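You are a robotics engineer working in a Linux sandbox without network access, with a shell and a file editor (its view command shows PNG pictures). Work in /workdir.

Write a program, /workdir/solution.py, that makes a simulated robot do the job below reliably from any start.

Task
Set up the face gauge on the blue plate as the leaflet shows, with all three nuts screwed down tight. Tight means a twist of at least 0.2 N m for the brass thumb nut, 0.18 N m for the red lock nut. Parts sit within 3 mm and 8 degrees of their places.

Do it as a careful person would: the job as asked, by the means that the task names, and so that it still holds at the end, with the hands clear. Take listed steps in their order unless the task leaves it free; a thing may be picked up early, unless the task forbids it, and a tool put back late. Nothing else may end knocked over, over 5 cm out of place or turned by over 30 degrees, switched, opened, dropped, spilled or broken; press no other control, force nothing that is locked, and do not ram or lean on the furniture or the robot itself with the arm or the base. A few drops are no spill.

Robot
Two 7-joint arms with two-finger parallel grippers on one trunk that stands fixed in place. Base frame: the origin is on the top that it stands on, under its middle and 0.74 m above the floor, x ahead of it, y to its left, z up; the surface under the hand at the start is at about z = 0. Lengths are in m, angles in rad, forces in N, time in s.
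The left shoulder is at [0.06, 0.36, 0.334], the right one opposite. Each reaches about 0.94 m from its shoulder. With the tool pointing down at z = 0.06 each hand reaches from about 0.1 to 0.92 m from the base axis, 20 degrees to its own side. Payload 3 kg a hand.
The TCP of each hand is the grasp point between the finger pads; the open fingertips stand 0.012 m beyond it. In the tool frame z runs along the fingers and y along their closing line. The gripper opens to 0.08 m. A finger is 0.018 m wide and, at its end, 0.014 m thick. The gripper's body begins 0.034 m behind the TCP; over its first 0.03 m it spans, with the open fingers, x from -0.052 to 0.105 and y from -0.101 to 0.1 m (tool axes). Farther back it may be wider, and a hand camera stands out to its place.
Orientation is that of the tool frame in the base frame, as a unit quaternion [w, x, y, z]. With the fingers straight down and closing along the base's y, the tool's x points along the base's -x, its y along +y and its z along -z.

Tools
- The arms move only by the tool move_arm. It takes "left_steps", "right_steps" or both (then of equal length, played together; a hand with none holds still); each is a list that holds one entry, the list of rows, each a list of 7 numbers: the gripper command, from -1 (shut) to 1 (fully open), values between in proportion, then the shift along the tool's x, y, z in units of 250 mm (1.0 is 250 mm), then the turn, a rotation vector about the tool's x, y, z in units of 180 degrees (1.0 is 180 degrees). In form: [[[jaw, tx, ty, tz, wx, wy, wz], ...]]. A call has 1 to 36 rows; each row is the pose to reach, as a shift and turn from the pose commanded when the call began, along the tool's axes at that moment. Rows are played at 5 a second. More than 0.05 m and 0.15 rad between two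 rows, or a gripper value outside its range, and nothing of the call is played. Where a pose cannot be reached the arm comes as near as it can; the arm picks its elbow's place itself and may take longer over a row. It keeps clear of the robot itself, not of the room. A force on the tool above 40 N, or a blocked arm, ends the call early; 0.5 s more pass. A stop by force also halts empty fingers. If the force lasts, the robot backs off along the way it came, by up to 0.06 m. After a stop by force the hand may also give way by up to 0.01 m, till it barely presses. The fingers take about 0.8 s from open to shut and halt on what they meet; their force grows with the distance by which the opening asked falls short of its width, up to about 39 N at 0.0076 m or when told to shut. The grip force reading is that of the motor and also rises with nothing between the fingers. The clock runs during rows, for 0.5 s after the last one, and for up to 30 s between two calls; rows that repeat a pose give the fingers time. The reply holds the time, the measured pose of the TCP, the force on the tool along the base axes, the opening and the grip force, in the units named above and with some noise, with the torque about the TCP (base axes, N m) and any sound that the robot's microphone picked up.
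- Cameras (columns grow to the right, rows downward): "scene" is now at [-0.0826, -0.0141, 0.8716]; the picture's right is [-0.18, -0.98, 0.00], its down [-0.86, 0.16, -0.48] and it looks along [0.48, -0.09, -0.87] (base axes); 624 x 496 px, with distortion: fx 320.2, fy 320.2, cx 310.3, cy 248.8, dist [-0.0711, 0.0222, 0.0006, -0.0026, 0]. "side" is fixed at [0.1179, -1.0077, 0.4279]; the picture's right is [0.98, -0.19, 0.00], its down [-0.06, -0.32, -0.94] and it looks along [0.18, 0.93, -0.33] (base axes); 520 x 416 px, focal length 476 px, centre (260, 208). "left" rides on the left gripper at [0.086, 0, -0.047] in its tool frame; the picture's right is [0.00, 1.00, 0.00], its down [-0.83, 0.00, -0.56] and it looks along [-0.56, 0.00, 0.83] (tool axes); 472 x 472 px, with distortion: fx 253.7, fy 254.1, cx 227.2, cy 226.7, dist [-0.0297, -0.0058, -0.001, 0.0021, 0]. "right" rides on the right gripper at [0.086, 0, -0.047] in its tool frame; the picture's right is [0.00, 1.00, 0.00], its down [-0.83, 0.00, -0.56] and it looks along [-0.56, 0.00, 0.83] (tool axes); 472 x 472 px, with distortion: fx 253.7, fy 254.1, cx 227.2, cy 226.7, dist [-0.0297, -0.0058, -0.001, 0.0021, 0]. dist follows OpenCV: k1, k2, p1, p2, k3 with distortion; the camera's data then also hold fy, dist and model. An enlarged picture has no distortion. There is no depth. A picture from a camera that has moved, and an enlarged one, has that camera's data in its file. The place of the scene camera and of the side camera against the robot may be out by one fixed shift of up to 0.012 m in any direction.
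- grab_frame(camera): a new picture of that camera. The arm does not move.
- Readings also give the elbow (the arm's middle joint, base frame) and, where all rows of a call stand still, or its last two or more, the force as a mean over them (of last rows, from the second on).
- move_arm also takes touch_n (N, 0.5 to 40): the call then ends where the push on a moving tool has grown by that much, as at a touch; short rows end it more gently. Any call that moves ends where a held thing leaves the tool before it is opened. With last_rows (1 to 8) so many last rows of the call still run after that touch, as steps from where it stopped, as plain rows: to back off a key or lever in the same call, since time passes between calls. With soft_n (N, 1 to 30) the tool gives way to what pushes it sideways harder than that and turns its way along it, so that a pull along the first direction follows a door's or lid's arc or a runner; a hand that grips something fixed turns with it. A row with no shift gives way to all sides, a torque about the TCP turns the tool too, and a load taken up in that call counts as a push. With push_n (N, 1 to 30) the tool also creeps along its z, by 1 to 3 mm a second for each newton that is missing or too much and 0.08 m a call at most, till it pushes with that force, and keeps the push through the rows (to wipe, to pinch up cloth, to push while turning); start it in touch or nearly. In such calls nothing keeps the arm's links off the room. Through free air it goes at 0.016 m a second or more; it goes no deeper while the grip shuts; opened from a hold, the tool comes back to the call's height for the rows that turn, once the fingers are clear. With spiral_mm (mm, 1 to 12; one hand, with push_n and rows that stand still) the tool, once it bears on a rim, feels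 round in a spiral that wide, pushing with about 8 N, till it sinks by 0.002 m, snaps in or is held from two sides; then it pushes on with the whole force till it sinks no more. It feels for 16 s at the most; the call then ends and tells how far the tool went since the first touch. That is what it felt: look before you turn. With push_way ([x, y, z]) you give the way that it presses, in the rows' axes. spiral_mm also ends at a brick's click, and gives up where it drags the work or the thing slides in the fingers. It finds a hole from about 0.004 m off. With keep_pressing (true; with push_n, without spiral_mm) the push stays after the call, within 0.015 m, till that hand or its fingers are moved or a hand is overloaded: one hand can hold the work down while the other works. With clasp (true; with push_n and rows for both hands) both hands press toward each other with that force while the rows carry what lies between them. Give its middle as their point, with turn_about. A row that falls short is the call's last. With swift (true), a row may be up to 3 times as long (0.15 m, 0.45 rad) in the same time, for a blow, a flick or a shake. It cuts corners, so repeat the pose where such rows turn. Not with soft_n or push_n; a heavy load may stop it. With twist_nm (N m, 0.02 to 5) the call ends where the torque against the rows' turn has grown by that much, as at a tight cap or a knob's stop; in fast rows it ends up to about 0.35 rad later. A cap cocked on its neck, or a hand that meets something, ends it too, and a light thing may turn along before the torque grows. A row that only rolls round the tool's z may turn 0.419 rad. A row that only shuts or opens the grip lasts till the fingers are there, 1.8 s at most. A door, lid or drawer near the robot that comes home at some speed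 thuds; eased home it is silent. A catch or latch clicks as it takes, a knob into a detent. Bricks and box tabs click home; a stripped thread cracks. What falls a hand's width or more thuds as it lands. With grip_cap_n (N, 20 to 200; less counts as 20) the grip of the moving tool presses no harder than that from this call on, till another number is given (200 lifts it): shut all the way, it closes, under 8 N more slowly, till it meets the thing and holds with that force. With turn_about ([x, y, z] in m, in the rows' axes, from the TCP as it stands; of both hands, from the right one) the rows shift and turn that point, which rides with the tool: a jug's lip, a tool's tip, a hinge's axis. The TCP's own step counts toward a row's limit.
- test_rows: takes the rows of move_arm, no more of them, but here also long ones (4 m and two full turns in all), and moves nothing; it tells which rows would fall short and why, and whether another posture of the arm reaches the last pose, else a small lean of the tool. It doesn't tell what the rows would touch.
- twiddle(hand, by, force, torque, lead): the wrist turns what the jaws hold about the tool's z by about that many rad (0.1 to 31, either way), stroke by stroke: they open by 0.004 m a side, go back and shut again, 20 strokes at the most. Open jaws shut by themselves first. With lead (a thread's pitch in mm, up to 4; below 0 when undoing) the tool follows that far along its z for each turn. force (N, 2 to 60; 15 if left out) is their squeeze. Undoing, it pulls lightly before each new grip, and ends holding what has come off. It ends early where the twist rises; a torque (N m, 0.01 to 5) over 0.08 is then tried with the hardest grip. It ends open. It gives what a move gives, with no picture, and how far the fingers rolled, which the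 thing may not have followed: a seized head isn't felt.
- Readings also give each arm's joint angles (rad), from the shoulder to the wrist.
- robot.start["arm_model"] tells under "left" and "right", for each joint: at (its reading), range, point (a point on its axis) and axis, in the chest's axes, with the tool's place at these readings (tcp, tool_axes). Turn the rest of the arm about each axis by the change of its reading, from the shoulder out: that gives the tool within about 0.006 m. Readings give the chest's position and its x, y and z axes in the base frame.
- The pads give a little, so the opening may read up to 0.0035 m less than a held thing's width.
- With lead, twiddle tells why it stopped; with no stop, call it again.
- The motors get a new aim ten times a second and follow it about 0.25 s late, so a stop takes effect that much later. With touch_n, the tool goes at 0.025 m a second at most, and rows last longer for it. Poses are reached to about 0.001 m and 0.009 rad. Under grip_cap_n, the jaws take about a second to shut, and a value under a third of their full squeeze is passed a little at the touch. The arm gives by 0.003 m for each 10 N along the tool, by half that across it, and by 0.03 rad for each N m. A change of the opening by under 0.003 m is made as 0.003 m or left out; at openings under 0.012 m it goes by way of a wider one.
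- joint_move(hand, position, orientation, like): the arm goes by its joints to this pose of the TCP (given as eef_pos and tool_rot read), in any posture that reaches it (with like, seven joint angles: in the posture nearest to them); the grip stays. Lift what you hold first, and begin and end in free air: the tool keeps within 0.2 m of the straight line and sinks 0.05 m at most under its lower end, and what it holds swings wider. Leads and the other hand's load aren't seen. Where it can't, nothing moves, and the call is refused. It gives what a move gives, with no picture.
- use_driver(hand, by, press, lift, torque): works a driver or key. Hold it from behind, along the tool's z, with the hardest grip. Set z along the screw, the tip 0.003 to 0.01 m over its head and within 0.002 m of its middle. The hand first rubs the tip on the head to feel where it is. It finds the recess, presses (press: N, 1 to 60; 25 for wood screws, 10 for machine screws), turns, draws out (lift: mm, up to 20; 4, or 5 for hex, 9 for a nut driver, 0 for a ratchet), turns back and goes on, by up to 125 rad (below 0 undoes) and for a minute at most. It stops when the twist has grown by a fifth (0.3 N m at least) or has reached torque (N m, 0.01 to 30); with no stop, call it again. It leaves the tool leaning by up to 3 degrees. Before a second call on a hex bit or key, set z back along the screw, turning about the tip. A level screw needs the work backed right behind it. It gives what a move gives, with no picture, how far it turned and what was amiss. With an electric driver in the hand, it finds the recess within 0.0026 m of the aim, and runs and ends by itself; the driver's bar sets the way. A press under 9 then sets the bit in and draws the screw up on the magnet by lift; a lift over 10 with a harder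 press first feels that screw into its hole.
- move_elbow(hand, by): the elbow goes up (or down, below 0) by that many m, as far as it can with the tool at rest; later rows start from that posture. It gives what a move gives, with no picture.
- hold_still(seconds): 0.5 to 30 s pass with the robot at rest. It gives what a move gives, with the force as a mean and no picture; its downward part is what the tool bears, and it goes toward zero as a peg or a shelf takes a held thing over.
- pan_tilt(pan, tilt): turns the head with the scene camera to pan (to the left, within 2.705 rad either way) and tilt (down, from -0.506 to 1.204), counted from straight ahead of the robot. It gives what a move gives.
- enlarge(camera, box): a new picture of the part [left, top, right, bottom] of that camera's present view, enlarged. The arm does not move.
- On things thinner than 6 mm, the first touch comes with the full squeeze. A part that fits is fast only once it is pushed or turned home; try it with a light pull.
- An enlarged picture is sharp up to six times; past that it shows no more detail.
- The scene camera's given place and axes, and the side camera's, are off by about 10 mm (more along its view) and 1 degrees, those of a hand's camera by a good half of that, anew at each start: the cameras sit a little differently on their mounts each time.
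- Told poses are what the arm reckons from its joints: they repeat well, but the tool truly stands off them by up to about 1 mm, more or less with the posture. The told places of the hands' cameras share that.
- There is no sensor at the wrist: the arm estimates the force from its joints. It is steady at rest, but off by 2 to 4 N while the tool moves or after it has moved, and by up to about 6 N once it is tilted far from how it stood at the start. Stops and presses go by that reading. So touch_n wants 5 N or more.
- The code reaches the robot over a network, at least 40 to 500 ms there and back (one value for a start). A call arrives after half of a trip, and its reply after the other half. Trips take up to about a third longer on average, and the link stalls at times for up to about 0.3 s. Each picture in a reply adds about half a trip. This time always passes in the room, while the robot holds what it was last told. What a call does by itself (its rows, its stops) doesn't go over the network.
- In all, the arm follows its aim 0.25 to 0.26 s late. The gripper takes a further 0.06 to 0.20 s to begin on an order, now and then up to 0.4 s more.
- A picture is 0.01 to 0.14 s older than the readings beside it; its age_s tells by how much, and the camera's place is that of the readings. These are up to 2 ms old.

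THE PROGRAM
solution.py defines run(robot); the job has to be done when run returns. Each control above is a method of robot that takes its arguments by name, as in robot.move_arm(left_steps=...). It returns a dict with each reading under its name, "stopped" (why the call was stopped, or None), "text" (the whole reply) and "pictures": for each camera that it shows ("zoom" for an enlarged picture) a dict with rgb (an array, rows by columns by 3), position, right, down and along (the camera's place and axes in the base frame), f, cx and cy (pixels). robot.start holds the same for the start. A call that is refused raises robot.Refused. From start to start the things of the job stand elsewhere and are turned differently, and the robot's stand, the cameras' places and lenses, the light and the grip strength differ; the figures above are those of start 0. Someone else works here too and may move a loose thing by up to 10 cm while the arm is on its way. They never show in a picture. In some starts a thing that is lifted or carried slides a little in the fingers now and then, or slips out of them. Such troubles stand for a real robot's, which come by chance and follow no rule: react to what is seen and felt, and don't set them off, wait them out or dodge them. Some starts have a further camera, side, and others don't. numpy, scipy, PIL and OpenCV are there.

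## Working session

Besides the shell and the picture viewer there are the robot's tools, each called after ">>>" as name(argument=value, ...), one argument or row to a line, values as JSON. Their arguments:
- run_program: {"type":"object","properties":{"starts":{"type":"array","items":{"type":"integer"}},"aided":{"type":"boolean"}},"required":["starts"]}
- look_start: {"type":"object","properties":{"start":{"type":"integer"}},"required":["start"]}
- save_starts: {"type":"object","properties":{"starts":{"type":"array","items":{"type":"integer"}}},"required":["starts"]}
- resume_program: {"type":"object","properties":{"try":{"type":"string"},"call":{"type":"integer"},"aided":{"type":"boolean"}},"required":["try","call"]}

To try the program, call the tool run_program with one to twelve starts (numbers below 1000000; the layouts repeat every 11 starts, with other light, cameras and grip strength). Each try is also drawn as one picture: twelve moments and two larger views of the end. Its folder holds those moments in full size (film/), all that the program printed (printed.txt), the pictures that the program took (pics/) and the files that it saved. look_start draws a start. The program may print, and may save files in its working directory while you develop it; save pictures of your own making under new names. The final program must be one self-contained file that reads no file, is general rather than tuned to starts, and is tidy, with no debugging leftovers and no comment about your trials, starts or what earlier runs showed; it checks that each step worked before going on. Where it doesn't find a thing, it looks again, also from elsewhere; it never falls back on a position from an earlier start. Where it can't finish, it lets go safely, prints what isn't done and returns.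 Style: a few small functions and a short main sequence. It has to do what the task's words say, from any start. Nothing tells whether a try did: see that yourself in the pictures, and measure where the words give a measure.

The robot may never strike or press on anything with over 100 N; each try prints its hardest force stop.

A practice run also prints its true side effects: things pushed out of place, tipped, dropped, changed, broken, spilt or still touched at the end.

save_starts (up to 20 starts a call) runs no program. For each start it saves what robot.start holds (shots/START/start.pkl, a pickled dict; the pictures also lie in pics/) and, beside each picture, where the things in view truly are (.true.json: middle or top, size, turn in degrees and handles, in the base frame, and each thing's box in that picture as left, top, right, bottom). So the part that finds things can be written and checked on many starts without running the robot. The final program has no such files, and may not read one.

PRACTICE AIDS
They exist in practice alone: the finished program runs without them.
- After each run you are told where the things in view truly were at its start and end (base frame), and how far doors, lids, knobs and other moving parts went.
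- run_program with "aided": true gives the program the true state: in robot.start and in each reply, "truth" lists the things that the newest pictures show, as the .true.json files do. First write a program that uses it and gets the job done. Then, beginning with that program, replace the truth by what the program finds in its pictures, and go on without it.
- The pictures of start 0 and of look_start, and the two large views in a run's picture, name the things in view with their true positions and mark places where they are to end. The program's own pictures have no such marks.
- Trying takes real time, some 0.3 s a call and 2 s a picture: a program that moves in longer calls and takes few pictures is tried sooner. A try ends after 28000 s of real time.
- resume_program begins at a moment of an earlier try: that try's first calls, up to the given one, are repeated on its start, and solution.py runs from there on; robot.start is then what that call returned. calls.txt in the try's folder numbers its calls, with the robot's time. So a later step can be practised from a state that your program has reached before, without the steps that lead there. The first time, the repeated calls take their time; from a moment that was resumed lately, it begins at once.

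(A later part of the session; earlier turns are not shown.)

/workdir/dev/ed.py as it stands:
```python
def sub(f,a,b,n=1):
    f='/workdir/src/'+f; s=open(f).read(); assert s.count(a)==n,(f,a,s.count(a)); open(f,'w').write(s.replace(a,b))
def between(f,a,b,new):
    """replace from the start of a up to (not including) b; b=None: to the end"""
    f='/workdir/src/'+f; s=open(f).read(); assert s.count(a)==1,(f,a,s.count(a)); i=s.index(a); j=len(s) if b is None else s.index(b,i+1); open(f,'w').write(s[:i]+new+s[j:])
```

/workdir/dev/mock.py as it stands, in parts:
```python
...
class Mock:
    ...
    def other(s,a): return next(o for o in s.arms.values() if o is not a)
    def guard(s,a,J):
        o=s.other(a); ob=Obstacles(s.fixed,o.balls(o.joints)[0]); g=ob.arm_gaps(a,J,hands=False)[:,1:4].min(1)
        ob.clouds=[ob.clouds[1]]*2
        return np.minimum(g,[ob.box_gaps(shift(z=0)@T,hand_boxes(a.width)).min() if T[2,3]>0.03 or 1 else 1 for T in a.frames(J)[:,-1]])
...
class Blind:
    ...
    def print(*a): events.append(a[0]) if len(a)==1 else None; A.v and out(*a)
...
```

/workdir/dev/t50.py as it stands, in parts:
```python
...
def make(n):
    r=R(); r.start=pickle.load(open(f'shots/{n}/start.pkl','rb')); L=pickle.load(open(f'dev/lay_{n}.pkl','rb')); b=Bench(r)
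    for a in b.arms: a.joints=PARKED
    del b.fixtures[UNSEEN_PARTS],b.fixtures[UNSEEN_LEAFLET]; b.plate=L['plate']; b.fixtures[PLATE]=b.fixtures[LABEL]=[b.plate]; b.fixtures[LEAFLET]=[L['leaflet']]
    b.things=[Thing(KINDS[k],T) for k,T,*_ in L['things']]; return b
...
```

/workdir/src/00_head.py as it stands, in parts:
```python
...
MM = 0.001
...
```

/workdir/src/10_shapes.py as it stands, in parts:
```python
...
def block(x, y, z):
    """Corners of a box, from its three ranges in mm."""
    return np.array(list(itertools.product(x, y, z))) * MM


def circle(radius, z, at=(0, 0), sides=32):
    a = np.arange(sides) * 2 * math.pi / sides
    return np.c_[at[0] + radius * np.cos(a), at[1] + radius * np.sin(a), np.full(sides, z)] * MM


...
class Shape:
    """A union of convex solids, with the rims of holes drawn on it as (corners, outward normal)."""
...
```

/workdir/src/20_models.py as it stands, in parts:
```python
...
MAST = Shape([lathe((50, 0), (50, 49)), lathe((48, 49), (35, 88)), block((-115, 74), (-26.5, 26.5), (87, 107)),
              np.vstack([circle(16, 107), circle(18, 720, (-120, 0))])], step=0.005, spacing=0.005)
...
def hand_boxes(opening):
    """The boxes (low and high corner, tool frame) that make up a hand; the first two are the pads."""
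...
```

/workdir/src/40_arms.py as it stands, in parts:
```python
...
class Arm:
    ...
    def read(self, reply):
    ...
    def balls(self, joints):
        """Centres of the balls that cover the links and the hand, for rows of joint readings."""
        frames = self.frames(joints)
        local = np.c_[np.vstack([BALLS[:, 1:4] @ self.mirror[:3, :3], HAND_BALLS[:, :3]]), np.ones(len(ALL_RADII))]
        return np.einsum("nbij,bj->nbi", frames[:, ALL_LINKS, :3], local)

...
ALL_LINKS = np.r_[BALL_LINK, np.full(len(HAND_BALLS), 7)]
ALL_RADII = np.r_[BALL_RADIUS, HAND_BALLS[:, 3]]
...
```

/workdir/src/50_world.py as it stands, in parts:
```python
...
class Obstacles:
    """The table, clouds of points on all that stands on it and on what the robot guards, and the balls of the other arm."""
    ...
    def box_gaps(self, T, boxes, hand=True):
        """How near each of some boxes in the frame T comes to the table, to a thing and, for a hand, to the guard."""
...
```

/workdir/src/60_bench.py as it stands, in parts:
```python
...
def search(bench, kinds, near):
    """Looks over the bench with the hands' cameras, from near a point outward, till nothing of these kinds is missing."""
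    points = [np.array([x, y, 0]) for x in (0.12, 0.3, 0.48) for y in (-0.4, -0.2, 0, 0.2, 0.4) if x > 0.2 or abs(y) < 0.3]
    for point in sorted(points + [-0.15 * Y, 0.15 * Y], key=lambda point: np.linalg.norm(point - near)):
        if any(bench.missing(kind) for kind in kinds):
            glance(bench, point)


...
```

```bash
cd /workdir && cat src/20_models.py && cat dev/t50.py && cat > dev/t61.py <<'EOF'
exec(open('/workdir/dev/t50.py').read().split("if __name__")[0]); import re
D=pickle.load(open('runs/022_start227/guard.pkl','rb')); b=make(7)
solids=[(s,T) for s,Ts in b.fixtures.items() for T in Ts]
for d in D:
    arm=b.arms[d['arm']=='right']; o=b.other(arm).balls(d['other'])[0]
    ob=Obstacles(solids,o); balls=arm.balls(d['joints'])[0]
    g=ob.clouds[1][0].query(balls)[0]-ALL_RADII; k=np.argsort(np.where(ALL_LINKS>=2,g,1))[:2]
    sp=np.linalg.norm(balls[:,None]-o[None],axis=-1)-ALL_RADII[:,None]-ALL_RADII[None]; i,j=np.unravel_index(sp.argmin(),sp.shape)
    hg=ob.box_gaps(d['tool'],hand_boxes(0.03))
    m=re.search(r'meet the (.*?); short by ([\d.]+)',d['text'][0])
    print(d['arm'][0],d['tag'],m[1],'| body:',[(int(x),int(ALL_LINKS[x]),round(g[x]*1000),balls[x].round(2).tolist()) for x in k[:1]],'hand',round(hg[2:].min()*1000),int(hg[2:].argmin()+2),'| other',int(i),int(ALL_LINKS[i]),int(j),round(sp.min()*1000))
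EOF
export OMP_NUM_THREADS=1; python dev/t61.py
```

```text
# The plate's frame is on its top face at the centre hole, x toward the square socket.
BUTTON_HOLES = [(19.5 * math.cos(a), 19.5 * math.sin(a)) for a in (0, 120 * DEG, -120 * DEG)]
STUDS, PINS, SOCKET = [(0, 50), (0, -50)], [(0, 70), (0, -70)], (77, 0)
PLATE_TOP = 22 * MM
PLATE = Shape([block((-44.85, 99.75), (-94.7, 94.7), (-21.8, 0))]
              + [lathe((4, 0), (4, 49.9), (2.7, 51.4), at=at, sides=16) for at in STUDS]
              + [lathe((2.95, 0), (2.95, 38.8), (1.9, 40), at=at, sides=16) for at in PINS]
              + [lathe((4.9, 0), (4.9, 4), at=at, sides=8) for at in itertools.product((-35.9, 90.8), (-85.7, 85.7))],
              [(circle(6.06, 0), Z), (square(6.12, 0, SOCKET), Z)] + [(circle(4.07, 0, at), Z) for at in BUTTON_HOLES],
              spacing=4 * MM)
LABEL = Shape([block((-45.3, -44.9), (-35.5, 35.5), (-19.5, -5))], step=3 * MM)

# The parts stand in their frames as they do on the plate; z = 0 is the face that they rest on there.
BUTTON = Shape([lathe((2.7, -12), (3.95, -10.75), (3.95, 0)), lathe((6.03, 0), (6.03, 11.2), (5.2, 12))], step=MM, spacing=2 * MM)
PILOT = Shape([lathe((3.9, -15.4), (5.9, -13.4), (5.9, 0)), lathe((12.23, 0), (12.23, 31.4), (9.8, 33.9))])
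RING = Shape([lathe((25.3, 0), (26.05, 0.75), (26.05, 14.5), (25.3, 15.25), sides=48)],
             [(circle(13.5, 15.25), Z), (circle(13.5, 0), -Z)])
SLEEVE = Shape([lathe((8.5, 0), (9.03, 0.53), (9.03, 26.77), (8.5, 27.3))], [(circle(5.37, 27.3), Z), (circle(5.37, 0), -Z)], step=MM)
CLAMP = Shape([np.vstack([block((-28.8, 14.3), (-10.85, 10.85), (0, 11)), block((30.9,), (-5.95, 5.95), (0, 4.35))])],
              [(circle(radius, z, at), side) for radius, at in ((4.44, (0, 0)), (3.41, (-20, 0)))
               for z, side in ((11, Z), (0, -Z))])
BRASS_NUT, RED_NUT = (Shape([lathe((collar, 0), (collar, 3.9)), lathe((knurl - 0.88, 3.9), (knurl, 4.78), (knurl, 14.12), (knurl - 0.88, 15))],
                            [(circle(bore, 15), Z), (circle(bore, 0), -Z)])
                      for collar, knurl, bore in ((9.13, 13.12, 4.3), (8.75, 12.62, 3.32)))
COLUMN = Shape([np.vstack([square(4.5, -17), square(5.95, -15.5), square(5.95, 0)]), block((-9.8, 9.8), (-9.8, 9.8), (0, 58.2)),
                np.vstack([square(5.95, 58.2), square(5.95, 69.9), square(4.4, 71.5)]),
                lathe((2.85, 71.5), (2.85, 83.4), (1.9, 84.4), sides=16)])
COLUMN_TIP = Shape(COLUMN.solids[-1:], step=0.5 * MM)
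DIAL_HEAD = np.array([-57.4, 0, 40.85]) * MM
DIAL = Shape([block((-67, 13.9), (-11.7, 11.7), (0, 13.9)), lathe((20.7, -7.85), (20.7, 7.9))[:, [2, 0, 1]] + DIAL_HEAD,
              lathe((3.95, -14.1), (3.95, 20.2), at=(-57.4, 0), sides=16), lathe((1.85, -30.2), (1.85, -14.1), at=(-57.4, 0), sides=16)],
             [(square(6.75, 0), -Z), (square(6.75, 13.9), Z), (circle(18.6, -7.85)[:, [2, 0, 1]] + DIAL_HEAD, -X)])

# Things that only stand about; z = 0 is the table.
RACK = Shape([block((-49.8, 49.8), (-84.8, 84.8), (0, 22))],
             [(circle(4.07, 22, (-24.9, y)), Z) for y in (-20, 20, 59.7)] + [(circle(6.06, 22, (25, 44.9)), Z)], step=3 * MM)
STAND = Shape([block((-49.7, 49.7), (-34.6, 34.6), (0, 7.8)), block((-24.8, 36.8), (-7, 7), (7.8, 42.4)),
               block((21, 30), (-4.5, 4.5), (42.4, 50))], step=3 * MM)
LEAFLET = Shape([np.vstack([block((0, 193), (-210, 210), (0,)), block((0,), (-210, 210), (3,)), block((134, 140), (-210, 210), (265,))])],
                step=5 * MM, spacing=6 * MM)

# The robot's mast and the foot of an arm, in the base frame and in the arm's own.
MAST = Shape([lathe((50, 0), (50, 49)), lathe((48, 49), (35, 88)), block((-115, 74), (-26.5, 26.5), (87, 107)),
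              np.vstack([circle(16, 107), circle(18, 720, (-120, 0))])], step=0.005, spacing=0.005)
FOOT = Shape([np.vstack([circle(75, 0), circle(62, 140), block((-155, -20), (-100, 100), (0, 15)),
                         block((-125, -60), (-60, 60), (15, 125))])], step=0.02, spacing=0.01)
# The robot will not come closer than this to its own mast and feet, or with one arm to the other.
# A thin wall keeps the arms from reaching round behind the mast.
GUARD = 28 * MM
GUARDED = {MAST: Shape([np.vstack([circle(16, 0), MAST.solids[-1]]), block((-450, -120), (-1, 1), (250, 650))], step=0.01, spacing=0.008),
           FOOT: Shape([lathe((74, 0), (74, 200))], step=0.02, spacing=0.008)}


def hand_boxes(opening):
    """The boxes (low and high corner, tool frame) that make up a hand; the first two are the pads."""
    half = opening / MM / 2
    fingers = [((-9, half, -7), (9, half + 14.5, 12)), ((-10, half + 7, -20), (10, half + 24, -7)),
               ((-10.5, half + 10, -34), (10.5, half + 27, -20))]
    pairs = [box for low, high in fingers
             for box in ((low, high), ((low[0], -high[1], low[2]), (high[0], -low[1], high[2])))]
    body = [((-21, -101, -55), (21, 101, -34)), ((-30, -103, -105), (30, 103, -55)),
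            ((-48, -48, -150), (48, 48, -100)), ((-32, -100, -140), (32, 100, -100)),
            ((-52, -30, -80), (-25, 30, -40)), ((74, -13, -75), (106, 13, -38)), ((25, -6, -100), (80, 6, -58))]
    return np.array(pairs + body) * MM
# python dev/t50.py LAYOUT KIND [index]: best margins for taking a thing
exec(open('/workdir/dev/tools.py').read()); load_src(); OFFLINE=False
class R: pass
def make(n):
    r=R(); r.start=pickle.load(open(f'shots/{n}/start.pkl','rb')); L=pickle.load(open(f'dev/lay_{n}.pkl','rb')); b=Bench(r)
    for a in b.arms: a.joints=PARKED
    del b.fixtures[UNSEEN_PARTS],b.fixtures[UNSEEN_LEAFLET]; b.plate=L['plate']; b.fixtures[PLATE]=b.fixtures[LABEL]=[b.plate]; b.fixtures[LEAFLET]=[L['leaflet']]
    b.things=[Thing(KINDS[k],T) for k,T,*_ in L['things']]; return b
if __name__=='__main__':
    b=make(int(sys.argv[1])); kind=KINDS[sys.argv[2]]; th=b.loose(kind)[int(sys.argv[3]) if len(sys.argv)>3 else 0]; print(th.middle())
    st=own_station(b,th); rows=[]
    for g in grips(kind):
        for i,t in enumerate(st.tilts(g)):
            if not np.isfinite(t): continue
            T=st.poses[i]@g.tool
            for a in b.arms:
                ob=st.obstacles[a]; hg=ob.box_gaps(T,hand_boxes(g.width+0.008))[2:].min(); J=a.postures(T)
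                if len(J) and hg>-0.02:
                    ag=ob.arm_gaps(a,J); k=ag.min(1).argmax(); rows.append((min(hg,ag[k].min()),a.name,round(math.acos(-T[2,2])/DEG),T[:3,2].round(1),T[:3,0].round(1),round(hg*1000),(ag[k]*1000).round(),J[k].round(2),st.squeeze(T,g.width)[0],st.reach(a,T) is not None))
    for name in ('left','right'):
        for lo,hi in ((0,5),(5,20),(20,35),(35,90)):
            for r in sorted((r for r in rows if r[1]==name and lo<=r[2]<hi),key=lambda r:-r[0])[:1]: print(round(r[0]*1000),*r[1:])
l ('mast', 0.18, 0.04, 270) robot's body | body: [(20, 4, 2, [-0.0, -0.07, 0.25])] hand 29 11 | other 33 7 0 80
l ('mast', 0.15, 0.04, 270) robot's body | body: [(20, 4, 0, [0.03, -0.04, 0.25])] hand 2 11 | other 36 7 0 92
l ('mast', 0.12, 0.1, 270) robot's body | body: [(20, 4, -2, [0.03, -0.0, 0.31])] hand -26 11 | other 23 5 6 116
r ('mast', 0.18, 0.04, 270) robot's body | body: [(20, 4, 2, [-0.01, 0.07, 0.25])] hand 39 8 | other 27 7 0 79
r ('mast', 0.15, 0.04, 270) robot's body | body: [(20, 4, 0, [0.03, 0.04, 0.25])] hand 0 11 | other 36 7 0 94
r ('mast', 0.12, 0.1, 270) robot's body | body: [(20, 4, -3, [0.03, 0.01, 0.31])] hand -28 11 | other 23 5 6 115
l ('parked', 10, 0.035) other arm | body: [(36, 7, 28, [0.19, -0.34, 0.09])] hand 16 10 | other 23 5 4 19
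l ('parked', 10, 0.065) other arm | body: [(36, 7, 40, [0.2, -0.34, 0.12])] hand 28 10 | other 23 5 4 21
l ('parked', 10, 0.1) other arm | body: [(36, 7, 51, [0.21, -0.33, 0.16])] hand 107 2 | other 23 5 4 29
l ('parked', 42, 0.035) other arm | body: [(36, 7, 29, [0.16, -0.27, 0.1])] hand 17 10 | other 23 5 4 21
l ('parked', 42, 0.065) other arm | body: [(36, 7, 44, [0.17, -0.26, 0.12])] hand 72 3 | other 23 5 4 26
l ('parked', 42, 0.1) other arm | body: [(36, 7, 48, [0.17, -0.26, 0.16])] hand 108 3 | other 23 5 4 27
l ('parked', 80, 0.035) robot's body | body: [(36, 7, 15, [0.08, -0.25, 0.1])] hand 2 10 | other 23 5 4 37
l ('parked', 80, 0.065) robot's body | body: [(36, 7, 14, [0.08, -0.25, 0.13])] hand 2 10 | other 23 5 4 27
l ('parked', 80, 0.1) robot's body | body: [(36, 7, 14, [0.08, -0.25, 0.16])] hand 2 10 | other 23 5 4 24
l ('raised', 10, 0.035) robot's body | body: [(36, 7, 15, [0.17, -0.34, 0.1])] hand 2 10 | other 20 4 4 34
l ('raised', 10, 0.065) robot's body | body: [(36, 7, 14, [0.17, -0.34, 0.12])] hand 2 10 | other 20 4 4 16
l ('raised', 10, 0.1) other arm | body: [(36, 7, 19, [0.18, -0.34, 0.16])] hand 8 10 | other 20 4 4 5
l ('raised', 42, 0.035) robot's body | body: [(36, 7, 14, [0.15, -0.28, 0.1])] hand 3 10 | other 36 7 0 38
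l ('raised', 42, 0.065) robot's body | body: [(36, 7, 16, [0.15, -0.28, 0.12])] hand 3 10 | other 36 7 0 31
l ('raised', 42, 0.1) robot's body | body: [(36, 7, 15, [0.15, -0.28, 0.16])] hand 4 10 | other 20 4 4 26
l ('raised', 80, 0.035) other arm | body: [(36, 7, 14, [0.08, -0.25, 0.1])] hand 2 10 | other 23 5 4 10
l ('raised', 80, 0.065) other arm | body: [(36, 7, 29, [0.08, -0.23, 0.12])] hand 17 10 | other 23 5 4 13
l ('raised', 80, 0.1) other arm | body: [(36, 7, 39, [0.08, -0.22, 0.16])] hand 27 10 | other 23 5 4 19
```

```bash
cd /workdir && cp -r src dev/bak/src_$(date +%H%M) && python - <<'EOF'
exec(open('/workdir/dev/ed.py').read())
sub('20_models.py','''# The robot will not come closer than this to its own mast and feet, or with one arm to the other.
# A thin wall keeps the arms from reaching round behind the mast.
GUARD = 28 * MM
GUARDED = {MAST: Shape([np.vstack([circle(16, 0), MAST.solids[-1]]), block((-450, -120), (-1, 1), (250, 650))], step=0.01, spacing=0.008),''','''# The robot will not come closer than this to its own feet, or with one arm to the other.
# A thin wall keeps the arms from reaching round behind the mast.
GUARD = 28 * MM
GUARDED = {MAST: Shape([block((-450, -120), (-1, 1), (250, 650))], step=0.01, spacing=0.008),''')
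EOF
cat src/55_grips.py src/60_bench.py; cat dev/t57.py
```

```text
# ---------------------------------------------------------------- grips

Grip = collections.namedtuple("Grip", "tool width cost")
# Where a kind may be pinched, in mm: a frame whose y is the closing line, the width there, the x and z ranges
# of the faces that the pads meet, and the x and z values at which the pads may be set on them.
ACROSS, FLATWISE = np.eye(4), turn(math.pi / 2 * X)
PINCHES = {
    "button": [(ACROSS, 12.06, (0, 0), (0, 11.2), [0], [-5, 6, 8, 10]), (ACROSS, 7.9, (0, 0), (-10.7, 0), [0], [-9.5, -5.5])],
    "pilot": [(ACROSS, 24.46, (0, 0), (0, 31.4), [0], [1, 8, 16, 22, 28])],
    "ring": [(ACROSS, 52.1, (0, 0), (0.7, 14.5), [0], [6.5, 9])]
            + [(shift(x=x * MM), 51.4, (0, 0), (7, 14.5), [1.8 * x], [9, 11]) for x in (-4.5, 4.5)],
    "sleeve": [(ACROSS, 18.04, (0, 0), (0, 27.4), [0], [3, 10, 16, 19, 23])],
    "brass nut": [(ACROSS, 26.2, (0, 0), (4.7, 14.2), [0], [6, 9, 10, 12])],
    "red nut": [(ACROSS, 25.2, (0, 0), (4.7, 14.2), [0], [6, 9, 10, 12])],
    "clamp": [(ACROSS, 21.7, (-28.8, 14.3), (0, 11), [-20, -8, 4, 12], [5, 6, 9]),
              (shift(z=5.5 * MM) @ FLATWISE, 11, (-28.8, 14.3), (-10.8, 10.8), [-22, 6], [0]),
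              (shift(x=1.05 * MM) @ turn(math.pi / 2 * Z), 59.7, (-5.9, 5.9), (0, 4.3), [0], [6])],
    "column": [(ACROSS, 19.6, (-9.8, 9.8), (0, 58.2), [0], [10, 29, 48, 52])],
    "dial": [(pose(DIAL_HEAD) @ turn(math.pi / 2 * Z), 15.75, (-14, 14), (-14, 14), [-6, 0, 6], [0, 6]),
             (ACROSS, 23.4, (-67, 13.9), (0, 13.9), [-35, -22, -10], [4, 7])]}


@functools.cache
def grips(kind):
    """The ways to hold a kind, as tool poses in its frame, with a cost that is low for a firm hold."""
    found = []
    for frame, width, xs, zs, at_x, at_z in PINCHES[kind.name]:
        face = apply(frame, block(np.linspace(*xs, 1 + 20 * (xs[0] < xs[1])), [0], np.linspace(*zs, 41)))
        depths = (7.5, 2) if kind.name in ("pilot", "sleeve", "dial") else (7.5,)
        flips = (0, math.pi) if kind.order == 1 else (0,)
        asides = (0, -4, 4, -6, 6) if kind.name == "button" else (0, -4, 4)
        for x, z, pitch, flip, aside, depth in itertools.product(at_x, at_z, [*range(-165, 181, 15), -23, 23], flips, asides, depths):
            G = frame @ shift(x * MM, 0, z * MM) @ turn(pitch * DEG * Y) @ DOWN @ turn(flip * Z) @ shift(aside * MM, 0, -depth * MM)
            held = apply(inverse(G), face)
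            held = held[(np.abs(held[:, 0]) < 8.5 * MM) & (np.abs(held[:, 2] - 2.5 * MM) < 9 * MM)]
            spread = math.sqrt(held.var(0).sum()) if len(held) else 0
            if spread > 0.9 * MM and box_distance(apply(inverse(G), kind.shape.cloud), hand_boxes((width + 7) * MM)[2:]).min() > 3 * MM:
                if box_distance(apply(inverse(G), kind.shape.cloud), hand_boxes((width + 0.6) * MM)[:2]).min() > 0:
                    lever = np.linalg.norm(apply(G, held.mean(0)) - kind.shape.middle)
                    found.append(Grip(G, width * MM, 4 * MM / spread + (held[:, 0].mean() / (4 * MM)) ** 2 + (lever / 0.03) ** 2))
    return sorted(found, key=lambda grip: grip.cost)


def symmetries(kind):
    return np.array([turn(2 * math.pi * i / kind.order * Z) for i in range(kind.order)])


Hold = collections.namedtuple("Hold", "cost arm grip tool joints play station", defaults=[None] * 4)
LOOK_BACK, SET_BACK, LIFT, TWIDDLE_PLAY = 0.08, 0.028, 0.07, 12 * MM


def way_up(thing, covers):
    """The shifts that lift a thing: straight up, or slanting away from what hangs over it or stands close by."""
    ways = [np.vstack([0 * Z, 0.02 * Z + np.outer(np.linspace(0, LIFT - 0.01, 5), unit(Z + slant))])
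            for slant in (0 * Z, *circle(400, 0, sides=8), *circle(900, 0, sides=8))]
    guards = [(GUARDED[shape], T) for shape, T in covers if shape in GUARDED]

    def room(T):
        apart = min(shape.distance(apply(inverse(place) @ T, [thing.shape.middle]))[0] for shape, place in guards)
        return min(0.012, clearance(thing.shape, T, covers)) + 0.1 * min(0.115, apart)

    return max(ways, key=lambda way: min(room(pose(step) @ thing.pose) for step in way[2:]))


class Station:
    """A place where a part is to be taken or left, in any of some poses, and the holds that work there."""

    def __init__(self, bench, thing, poses, depth=0.0, taking=False, turning=False, costs=0.0):
        self.thing, self.poses, self.taking, self.turning, self.costs = thing, np.array(poses), taking, turning, costs
        self.covers, self.spot = bench.solids(thing), apply(poses[0], thing.shape.middle)
        self.rise = way_up(thing, self.covers) if taking else np.outer(np.linspace(0, depth + LIFT, 6), Z)
        self.obstacles = {arm: bench.room(arm, self.spot, thing) for arm in bench.arms}
        self.barred, self.reaches, self.fits = bench.barred, {}, {}

    def way(self, T, empty):
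        """Tool poses on the way to or from T, the farthest first: along the fingers when empty, else upward; both with the slant."""
        if empty:
            return [shift(*share * self.rise[-1, :2]) @ T @ shift(z=-back)
                    for back, share in ((LOOK_BACK, 1), (0.05, 0.42), (SET_BACK, 0), (0.015, 0), (0, 0))]
        return [pose(step) @ T for step in self.rise[::-1]]

    def tilts(self, grip):
        """For each pose, the cost of the tool's lean; infinite where the hand would be in the table."""
        tools = self.poses @ grip.tool
        lowest = (tools[:, 2, :3] @ hand_corners(grip.width).T).min(1) + tools[:, 2, 3]
        leans, off_axis = np.arccos(np.clip(-tools[:, 2, 2], -1, 1)), np.square(grip.tool[:2, 3] / (2.5 * MM)).sum()
        costs = self.costs + np.square(leans / 0.5) + self.turning * off_axis
        return np.where((lowest > 0.6 * MM) & (leans < (0.1 if self.turning else 1.6)), costs, np.inf)

    def squeeze(self, T, width):
        """The cost of the narrow gaps round a hand at T and on its way, and how much wider the jaws may open."""
        key = (T.tobytes(), width)
        if key not in self.fits:
            options = [(self.narrowness(T, width, TWIDDLE_PLAY if self.turning else 8 * MM), 8 * MM)]
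            if options[0][0] > 1 and not self.turning:
                options.append((self.narrowness(T, width, 4.5 * MM) + 1, 4.5 * MM))
            self.fits[key] = min(options)
        return self.fits[key]

    def narrowness(self, T, width, play):
        boxes = hand_boxes(width + play)
        boxes[0, 0, 1], boxes[1, 1, 1] = width / 2, -width / 2
        wanted, least = (np.where(np.arange(len(boxes)) < 2, *pair) * MM for pair in ((3, 9), (0.8, 2)))
        poses = self.way(T, self.taking)[::-1] + (self.way(T, not self.taking)[:-1] if T[2, 2] > -0.99 or self.rise[-1, :2].any() else [])
        poses += [T @ turn(a * DEG * Z) for a in range(15, 360, 15) if self.turning]
        gaps, obstacles = wanted, next(iter(self.obstacles.values()))
        for place in poses:
            gaps = np.minimum(gaps, obstacles.box_gaps(place, boxes))
            if (gaps < least).any():
                return np.inf
        shortfall = np.square(1 - gaps / wanted)
        return 4 * shortfall[:2].max() + 6 * shortfall[2:].max()

    def reach(self, arm, T):
        """Cost and first posture of an arm's way to T, or None; poses that are much the same share one answer."""
        key = (arm, tuple((T[:3, 3] / 0.015).round()), tuple((T[:3, :3] / 0.05).round().ravel()))
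        if key not in self.reaches:
            way = self.way(T, self.taking)
            found = self.obstacles[arm].posture(arm, way[0], way[2], T)
            if found:
                cost, joints = found
                cost += 0.04 * np.square(joints - arm.joints).sum() + self.turning * joints[6] ** 2
                cost += 1.5 * sum(arm is hold.arm and gap(T, hold.tool)[0] < 0.05 for hold in self.barred)
                if T[2, 2] > -0.99:
                    cost += 5 * (not self.obstacles[arm].posture(arm, self.way(T, not self.taking)[0], T, near=joints))
                if self.taking:
                    points = apply(self.thing.pose, self.thing.shape.cloud[::5])
                    cost += 4 * (1 - unhidden(points, (way[0] @ LENS)[:3, 3], self.covers).mean())
                found = cost, joints
            self.reaches[key] = found
        return self.reaches[key]

    def hold(self, arm, grip, limit=np.inf):
        """The best hold with this arm and grip, or None if none costs less than the limit."""
        best, tilts = None, self.tilts(grip)
        for i in np.argsort(tilts):
            if tilts[i] >= limit:
                break
            T = self.poses[i] @ grip.tool
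            if any(arm is hold.arm and np.less(gap(T, hold.tool), (0.01, 0.35)).all() for hold in self.barred):
                continue
            narrow, play = self.squeeze(T, grip.width)
            found = self.reach(arm, T) if tilts[i] + narrow < limit else None
            if found and tilts[i] + narrow + found[0] < limit:
                limit = tilts[i] + narrow + found[0]
                best = Hold(limit, arm, grip, T, found[1], play, self)
        return best


# ---------------------------------------------------------------- choosing holds

# A search ends once no grip that is left could be better than the best so far by more than this.
GOOD_ENOUGH, TOO_COSTLY = 3.0, 40.0


def ranked(kind, *stations):
    """The grips that the table allows at all these stations, each with the least that it can cost, the best first."""
    options = [(grip.cost + sum(station.tilts(grip).min() for station in stations), grip) for grip in grips(kind)]
    return sorted((option for option in options if option[0] < TOO_COSTLY), key=lambda option: option[0])


def one_handed(arms, kind, *stations, limit=TOO_COSTLY):
    """Cost and first hold of the best grip that works at each of the stations in turn, or None."""
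    best = None
    for least, grip in ranked(kind, *stations):
        if least + GOOD_ENOUGH > limit:
            break
        for arm in arms:
            cost, holds = least, []
            for station in stations:
                cost -= station.tilts(grip).min()
                holds.append(station.hold(arm, grip, limit - cost))
                if holds[-1] is None:
                    break
                cost += holds[-1].cost
            else:
                limit, best = cost, (cost, holds[0])
    return best


@functools.lru_cache(maxsize=64)
def hand_frame(width):
    """Points on the edges of a hand that closes on that width, and its boxes drawn out along its way back."""
    boxes = hand_boxes(width + 5 * MM)
    boxes[0, 0, 1], boxes[1, 1, 1] = width / 2, -width / 2
    points = [along(a, b, 4 * MM if i < 6 else 0.01) for i, corners in enumerate(box_corners(boxes))
              for a, b in itertools.combinations(corners, 2) if (a != b).sum() == 1]
    corners = box_corners(boxes).reshape(-1, 3)
    boxes[:, 0, 2] -= LOOK_BACK
    return np.vstack([corners] + points), boxes


def crowding(first, second):
    """The cost of how close two hands come that hold the same part, on their ways in and out."""
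    shortfall = 0.0
    for one, other in ((first, second), (second, first)):
        points, boxes = apply(inverse(other.tool) @ one.tool, hand_frame(one.width)[0]), hand_frame(other.width)[1]
        if box_distance(points[:16], boxes[:2]).min() < 0.9 * MM:
            return np.inf
        gaps = box_distance(points, boxes)
        if gaps[:6].min() < 0.9 * MM or gaps[6:].min() < 4 * MM:
            return np.inf
        shortfall = max(shortfall, 1 - gaps[:6].min() / (3 * MM), 1 - gaps[6:].min() / (15 * MM))
    return 5 * shortfall ** 2


def takeovers(kind, grip):
    """A grip as it may be set on the part from each of its like sides."""
    return [grip._replace(tool=S @ grip.tool) for S in symmetries(kind)[::max(1, kind.order // 4)]]


def two_handed(bench, kind, gives, holds_for, target, limit=TOO_COSTLY):
    """Cost, first hold and second grip of the best way to the target with a hand-over, or None.

    gives are ranked grips for the first hand; holds_for gives the holds that one of them allows."""
    takes, best = ranked(kind, target), None
    first, second = functools.cache(lambda i: holds_for(gives[i][1])), functools.cache(lambda arm, j: target.hold(arm, takes[j][1]))
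    sums = np.add.outer([least for least, _ in gives], [least for least, _ in takes])
    for i, j in zip(*np.unravel_index(np.argsort(sums, None)[:30000], sums.shape)):
        if sums[i, j] + 2 * GOOD_ENOUGH > limit:
            break
        give = gives[i][1]
        options = [(crowding(give, take), take) for take in takeovers(kind, takes[j][1]) if give.tool[:3, 2] @ take.tool[:3, 2] < 0.3]
        crowded, take = min(options, key=lambda option: option[0], default=(np.inf, None))
        for hold in first(i) if sums[i, j] + crowded + GOOD_ENOUGH < limit else ():
            leave = second(bench.other(hold.arm), j)
            if leave and give.cost + hold.cost + crowded + take.cost + leave.cost < limit:
                limit = give.cost + hold.cost + crowded + take.cost + leave.cost
                best = limit, hold, take
    return best


def meetings(bench, giver, give, take):
    """Where two hands can meet over the bench: (cost, the part's pose, the giver's posture), the best first."""
    taker, found = bench.other(giver), []
    room = Obstacles(bench.solids())
    across = swing(give.tool[:3, 2] - take.tool[:3, 2], -giver.side * Y)
    for roll, yaw, slope in itertools.product(range(0, 360, 30), (0, -35, 35), (0, -35, 35)):
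        R = turn(yaw * DEG * Z) @ turn(slope * DEG * X) @ turn(roll * DEG * Y) @ across
        if max((R @ grip.tool)[2, 2] for grip in (give, take)) > 0.3:
            continue
        for place in ((0.3, 0, 0.22), (0.38, 0, 0.32)):
            T = pose(place) @ R @ pose(-give.tool[:3, 3])
            ways = [(arm, [T @ grip.tool @ shift(z=-LOOK_BACK), T @ grip.tool]) for arm, grip in ((giver, give), (taker, take))]
            postures = [room.posture(arm, *way[::-1] if arm is giver else way) for arm, way in ways]
            if all(postures) and min(room.box_gaps(tool, hand_boxes(0.04)).min() for _, way in ways for tool in way) > 0.025:
                found.append((postures[0][0] + postures[1][0] + 10 * place[2], T, postures[0][1]))
    return sorted(found, key=lambda meeting: meeting[0])


# ---------------------------------------------------------------- the bench

class Thing:
    """One thing on the bench or in a hand."""

    def __init__(self, kind, T):
        self.kind, self.shape, self.pose = kind, kind.shape, T
        self.in_hand, self.seated, self.examined = None, False, False
        self.tries, self.shifts = 0, 0

    def middle(self):
        return apply(self.pose, self.shape.middle)

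    def corners(self):
        return apply(self.pose, self.shape.corners)


# Until the bench has been seen, all the room that its things could take is kept clear.
UNSEEN_PARTS = Shape([block((150, 560), (-230, 560), (100, 110)), block((150, 560), (-560, -230), (100, 110))], step=0.05, spacing=0.02)
UNSEEN_LEAFLET = Shape([np.vstack([block((490, 800), (-480, 480), (0,)), block((600, 800), (-480, 480), (262,))])], step=0.05, spacing=0.02)


class Bench:
    """What is known of the bench, and the two arms that work at it."""

    def __init__(self, robot):
        self.robot, self.arms = robot, [Arm(robot, name) for name in ("left", "right")]
        self.fixtures = {MAST: [np.eye(4)], FOOT: [arm.foot for arm in self.arms], UNSEEN_PARTS: [np.eye(4)], UNSEEN_LEAFLET: [np.eye(4)]}
        self.things, self.plate, self.head_mount = [], None, np.eye(4)
        # Places where nothing was on a closer look, holds that failed, and a place where things were not as expected.
        self.ghosts, self.barred, self.doubt = [], [], None
        # What may be standing in a seat unseen; the arms keep off it on their ways.
        self.unsure = []

    def other(self, arm):
        return self.arms[arm is self.arms[0]]

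    def holder(self):
        return next((arm for arm in self.arms if arm.load), None)

    def solids(self, *without):
        """Everything that stands on the table, as (shape, pose) pairs."""
        return ([(shape, T) for shape, places in self.fixtures.items() for T in places]
                + [(thing.shape, thing.pose) for thing in self.things if thing.in_hand is None and thing not in without])

    def loose(self, kind=None):
        return [thing for thing in self.things if not thing.seated and thing.in_hand is None and kind in (None, thing.kind)]

    def missing(self, kind):
        return COUNTS.get(kind.name, 1) - sum(thing.kind is kind for thing in self.things)

    def obstacles(self, arm):
        other = self.other(arm)
        return Obstacles(self.solids() + self.unsure, other.balls(other.joints)[0])

    def room(self, arm, point, *without):
        """The obstacles for an arm that works at a point while the other keeps aside."""
        other = self.other(arm)
        return Obstacles(self.solids(*without), other.balls(other.aside(point))[0])

    def go(self, arm, joints):
        if not travel(arm, self.obstacles(arm), joints):
            raise Trouble(f"the {arm.name} arm found no way")

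    def park(self, arm):
        if not arm.is_at(PARKED) and not arm.is_at(RAISED):
            self.go(arm, PARKED)

    def bring(self, arm, joints, point):
        """Takes one arm to a posture for work at a point, with the other out of its way; tells whether it got there."""
        other = self.other(arm)
        self.park(other)
        if not other.is_at(other.aside(point)) and self.obstacles(arm).arm_gaps(arm, joints)[0, 3:].min() < 0.06:
            if not travel(other, self.obstacles(other), other.aside(point)):
                self.park(arm)
                self.go(other, other.aside(point))
        return travel(arm, self.obstacles(arm), joints)


def bench_picture(bench):
    """The whole bench as the head sees it past the parked arms, put together from six enlarged pictures."""
    robot, zoom = bench.robot, 4
    for arm in bench.arms:
        bench.park(arm)
    plain = robot.grab_frame(camera="scene")["pictures"]["scene"]
    view = View("scene", plain, bench.head_mount)
    corners = view.project(BENCH * [1, 1.04, 1] - 0.02 * X)
    low, high = np.maximum(corners.min(0), 0), np.minimum(corners.max(0), view.size)
    tile = np.ceil(1.12 * ((high - low) / [3, 2] / view.size).max() * view.size)
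    size, centre = (zoom * (high - low)).astype(int), zoom * (view.centre - low)
    total = np.zeros((size[1], size[0], 4), np.float32)
    for share in itertools.product((0, 0.5, 1), (0, 1)):
        corner = np.floor(low + np.maximum(high - low - tile, 0) * share)
        piece = robot.enlarge(camera="scene", box=[int(edge) for edge in np.r_[corner, corner + tile]])["pictures"]["zoom"]
        rgb, gain = np.asarray(piece["rgb"]), zoom * view.f / piece["f"]
        fade = np.outer(*(np.minimum(np.arange(count), np.arange(count)[::-1]) + 0.1 for count in rgb.shape[:2]))[..., None]
        warp = np.c_[gain * np.eye(2), centre - gain * np.array([piece["cx"], piece["cy"]])]
        total += cv2.warpAffine(np.dstack([rgb * fade, fade]).astype(np.float32), warp, size)
    rgb = (total[..., :3] / (total[..., 3:] + 1e-6)).round().astype(np.uint8)
    view = View("scene", {**plain, "rgb": rgb, "f": zoom * view.f, "cx": centre[0], "cy": centre[1]}, bench.head_mount)
    view.balls = [ball for arm in bench.arms for ball in zip(arm.balls(arm.joints)[0], ALL_RADII)]
    record(view)  # DEBUG
    return view


def vantages(bench, arms, target, distance, yaws, tilts):
    """(cost, arm, posture) for the clear places from which a hand's camera looks at a point, the best first."""
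    ring = target + np.vstack([circle(30, 0, sides=8), circle(70, 0, sides=12)])
    solids, found = bench.solids(), []
    for arm in arms:
        room = bench.room(arm, target)
        for yaw, tilt in itertools.product(yaws, tilts):
            R = turn(-arm.side * yaw * Z) @ DOWN @ turn(tilt * Y)
            T = pose(target - apply(R @ LENS, distance * Z)) @ R
            posture = room.posture(arm, T, near=arm.joints) if room.box_gaps(T, hand_boxes(WIDE_OPEN)).min() > 0.015 else None
            if posture:
                found.append((posture[0] + 10 * (1 - unhidden(ring, (T @ LENS)[:3, 3], solids).mean()), arm, posture[1]))
    return sorted(found, key=lambda option: option[0])


def take_vantage(bench, arms, target, distance, yaws=np.arange(8) * math.pi / 4, tilts=(0, 0.45, -0.25)):
    """Takes one of these arms to a vantage; gives that arm, or None."""
    options = vantages(bench, arms, target, distance, yaws, tilts)[:3]
    return next((arm for _, arm, joints in options if bench.bring(arm, joints, target)), None)


def calibrate(bench, plate):
    """Finds the true mounts of the hands' cameras and the plate's pose, from three sides of the plate with each hand."""
    sightings = []
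    for arm, (yaws, tilts) in itertools.product(bench.arms, (((0, 0.3, -0.3), [0]), ((0.2, 0.6, -0.2), [0.55]), ((2.8, 2.5, 2.2), [0, 0.2]))):
        if take_vantage(bench, [arm], apply(plate, PLATE.middle * [1, 1, 0]), 0.26, yaws, tilts):
            view = arm.look(apply(plate, PLATE.corners), border=0.012 if sightings else 0.035)
            score, seen = sight_plate(view, plate) if sightings else (0, None)
            seen = seen if score > 0.45 else find_plate(view)
            if seen is not None:
                sightings.append((view, seen))
                plate = shift(*seen[:2, 3], PLATE_TOP) @ turn(heading(seen) * Z)
    if any(sum(view.camera == arm.name for view, _ in sightings) < 2 for arm in bench.arms):
        raise Trouble("the hands' cameras could not be set up on the plate")
    bench.plate, mounts = solve_mounts(sightings, plate)
    for arm in bench.arms:
        arm.mount = mounts[arm.name]


def collect(bench, finder, passes):
    """Adds the things that are missing and show in the finder's picture, the surest first."""
    for least, kinds in itertools.product(passes, LOOKALIKES):
        column = KINDS["column"]
        for rack in bench.loose(KINDS["rack"]) if column in kinds and bench.missing(column) else ():
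            T = finder.fitted(COLUMN, rack.pose @ IN_RACK, RESTING)
            if support([finder.view], COLUMN, T, finder.known) > 0.4:
                bench.things.append(Thing(column, T))
                finder.account_for(COLUMN, T)
        wanted = {kind: bench.missing(kind) for kind in kinds if bench.missing(kind)}
        bench.things += [Thing(kind, T) for kind, T in finder.find(wanted, least)]


def survey(bench, view, passes):
    """Forgets the loose things that a picture should show and does not, then looks in it for all that is missing."""
    eye, loose = view.pose[:3, 3], sorted(bench.loose(), key=lambda thing: -thing.shape.radius)
    shown = [thing for thing in loose if view.inside(view.project(thing.corners()), 10).all()
             and unhidden(thing.corners(), eye, bench.solids(thing) + view.covers).mean() > 0.6]
    finder = Finder(view, bench.solids(*shown), view.balls + [(ghost, 6 * MM) for ghost in bench.ghosts if view.camera == "scene"])
    for thing in shown:
        score, T = finder.best(thing.kind, thing.pose)
        log("check", thing.kind.name, score, gap(T, thing.pose)[0])  # DEBUG
        if score > min(passes) - 0.05:
            thing.pose = T if gap(T, thing.pose)[0] > 2 * MM else thing.pose
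            finder.account_for(thing.shape, T)
        else:
            bench.things.remove(thing)
    collect(bench, finder, passes)


def glance(bench, point):
    """Surveys the table round a point with a hand's camera."""
    arm = take_vantage(bench, bench.arms, point * [1, 1, 0] + 0.02 * Z, 0.27)
    if arm:
        survey(bench, arm.look(point * [1, 1, 0] + 0.02 * Z, border=0.13), [0.52])


def search(bench, kinds, near):
    """Looks over the bench with the hands' cameras, from near a point outward, till nothing of these kinds is missing."""
    points = [np.array([x, y, 0]) for x in (0.12, 0.3, 0.48) for y in (-0.4, -0.2, 0, 0.2, 0.4) if x > 0.2 or abs(y) < 0.3]
    for point in sorted(points + [-0.15 * Y, 0.15 * Y], key=lambda point: np.linalg.norm(point - near)):
        if any(bench.missing(kind) for kind in kinds):
            glance(bench, point)


def get_bearings(bench):
    """Finds the plate, sets up the cameras on it, and finds everything else."""
    for arm in bench.arms:
        arm.move(shift(z=max(0, 0.42 - arm.tool[2, 3])) @ arm.tool, pace=0.04)
    bench.robot.pan_tilt(pan=0.0, tilt=1.15)
    for _ in range(3):
        view = bench_picture(bench)
        seen = find_plate(view)
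        if seen is not None:
            break
    else:
        raise Trouble("the blue plate was not found")
    calibrate(bench, shift(*seen[:2, 3], PLATE_TOP) @ turn(heading(seen) * Z))
    view.pose = bench.plate @ inverse(seen) @ view.pose
    bench.head_mount = inverse(view.told) @ view.pose
    bench.fixtures[PLATE] = bench.fixtures[LABEL] = [bench.plate]
    del bench.fixtures[UNSEEN_PARTS]
    leaflet = find_leaflet(view)
    if leaflet is not None:
        del bench.fixtures[UNSEEN_LEAFLET]
        bench.fixtures[LEAFLET] = [leaflet]
    survey(bench, view, (0.6, 0.38))
    search(bench, KINDS.values(), 0.1 * X)
# python dev/t57.py LAYOUT:KIND:INDEX ...: plan the pick of one thing with everything before its step seated, and route to it
exec(open('/workdir/dev/t50.py').read().split("if __name__")[0])
for job in sys.argv[1:]:
    n,name,i=job.split(':'); name=name.replace('_',' '); b=make(int(n))
    if n=='5': b.things=[t for t in b.things if t.kind.name!='pilot']+[Thing(KINDS['pilot'],shift(0.089,0.002,0.0154))]
    for a in b.arms: a.joints=PARKED.copy(); a.tool=a.frames(a.joints)[0,-1]
    seats=[s for st in leaflet_steps() for s in st]
    for seat in seats:
        if seat.kind.name==name: break
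        seat.fill(b.loose(seat.kind)[0],seat_pose(b,seat))
    for k,th in enumerate(b.loose(KINDS[name])):
        if i!='*' and k!=int(i): continue
        t0=time.time(); h=plan_pick(b,th,seat) or print("  shift") or plan_shift(b,th); t1=time.time()
        if not h: print(job,th.middle().round(3),'NONE',round(t1-t0)); continue
        o=b.other(h.arm); o.joints=o.aside(h.station.spot); h.arm.jaws=h.arm.width=0.04
        r=route(h.arm,b.obstacles(h.arm),h.joints,[]); o.joints=PARKED.copy()
        print(job,th.middle().round(3),h.arm.name,describe(h.grip),'cost',round(h.cost,1),'slant',h.station.rise[-1].round(3),h.joints.round(2),'route',r and len(r),'s',round(t1-t0),round(time.time()-t1),flush=True)
```

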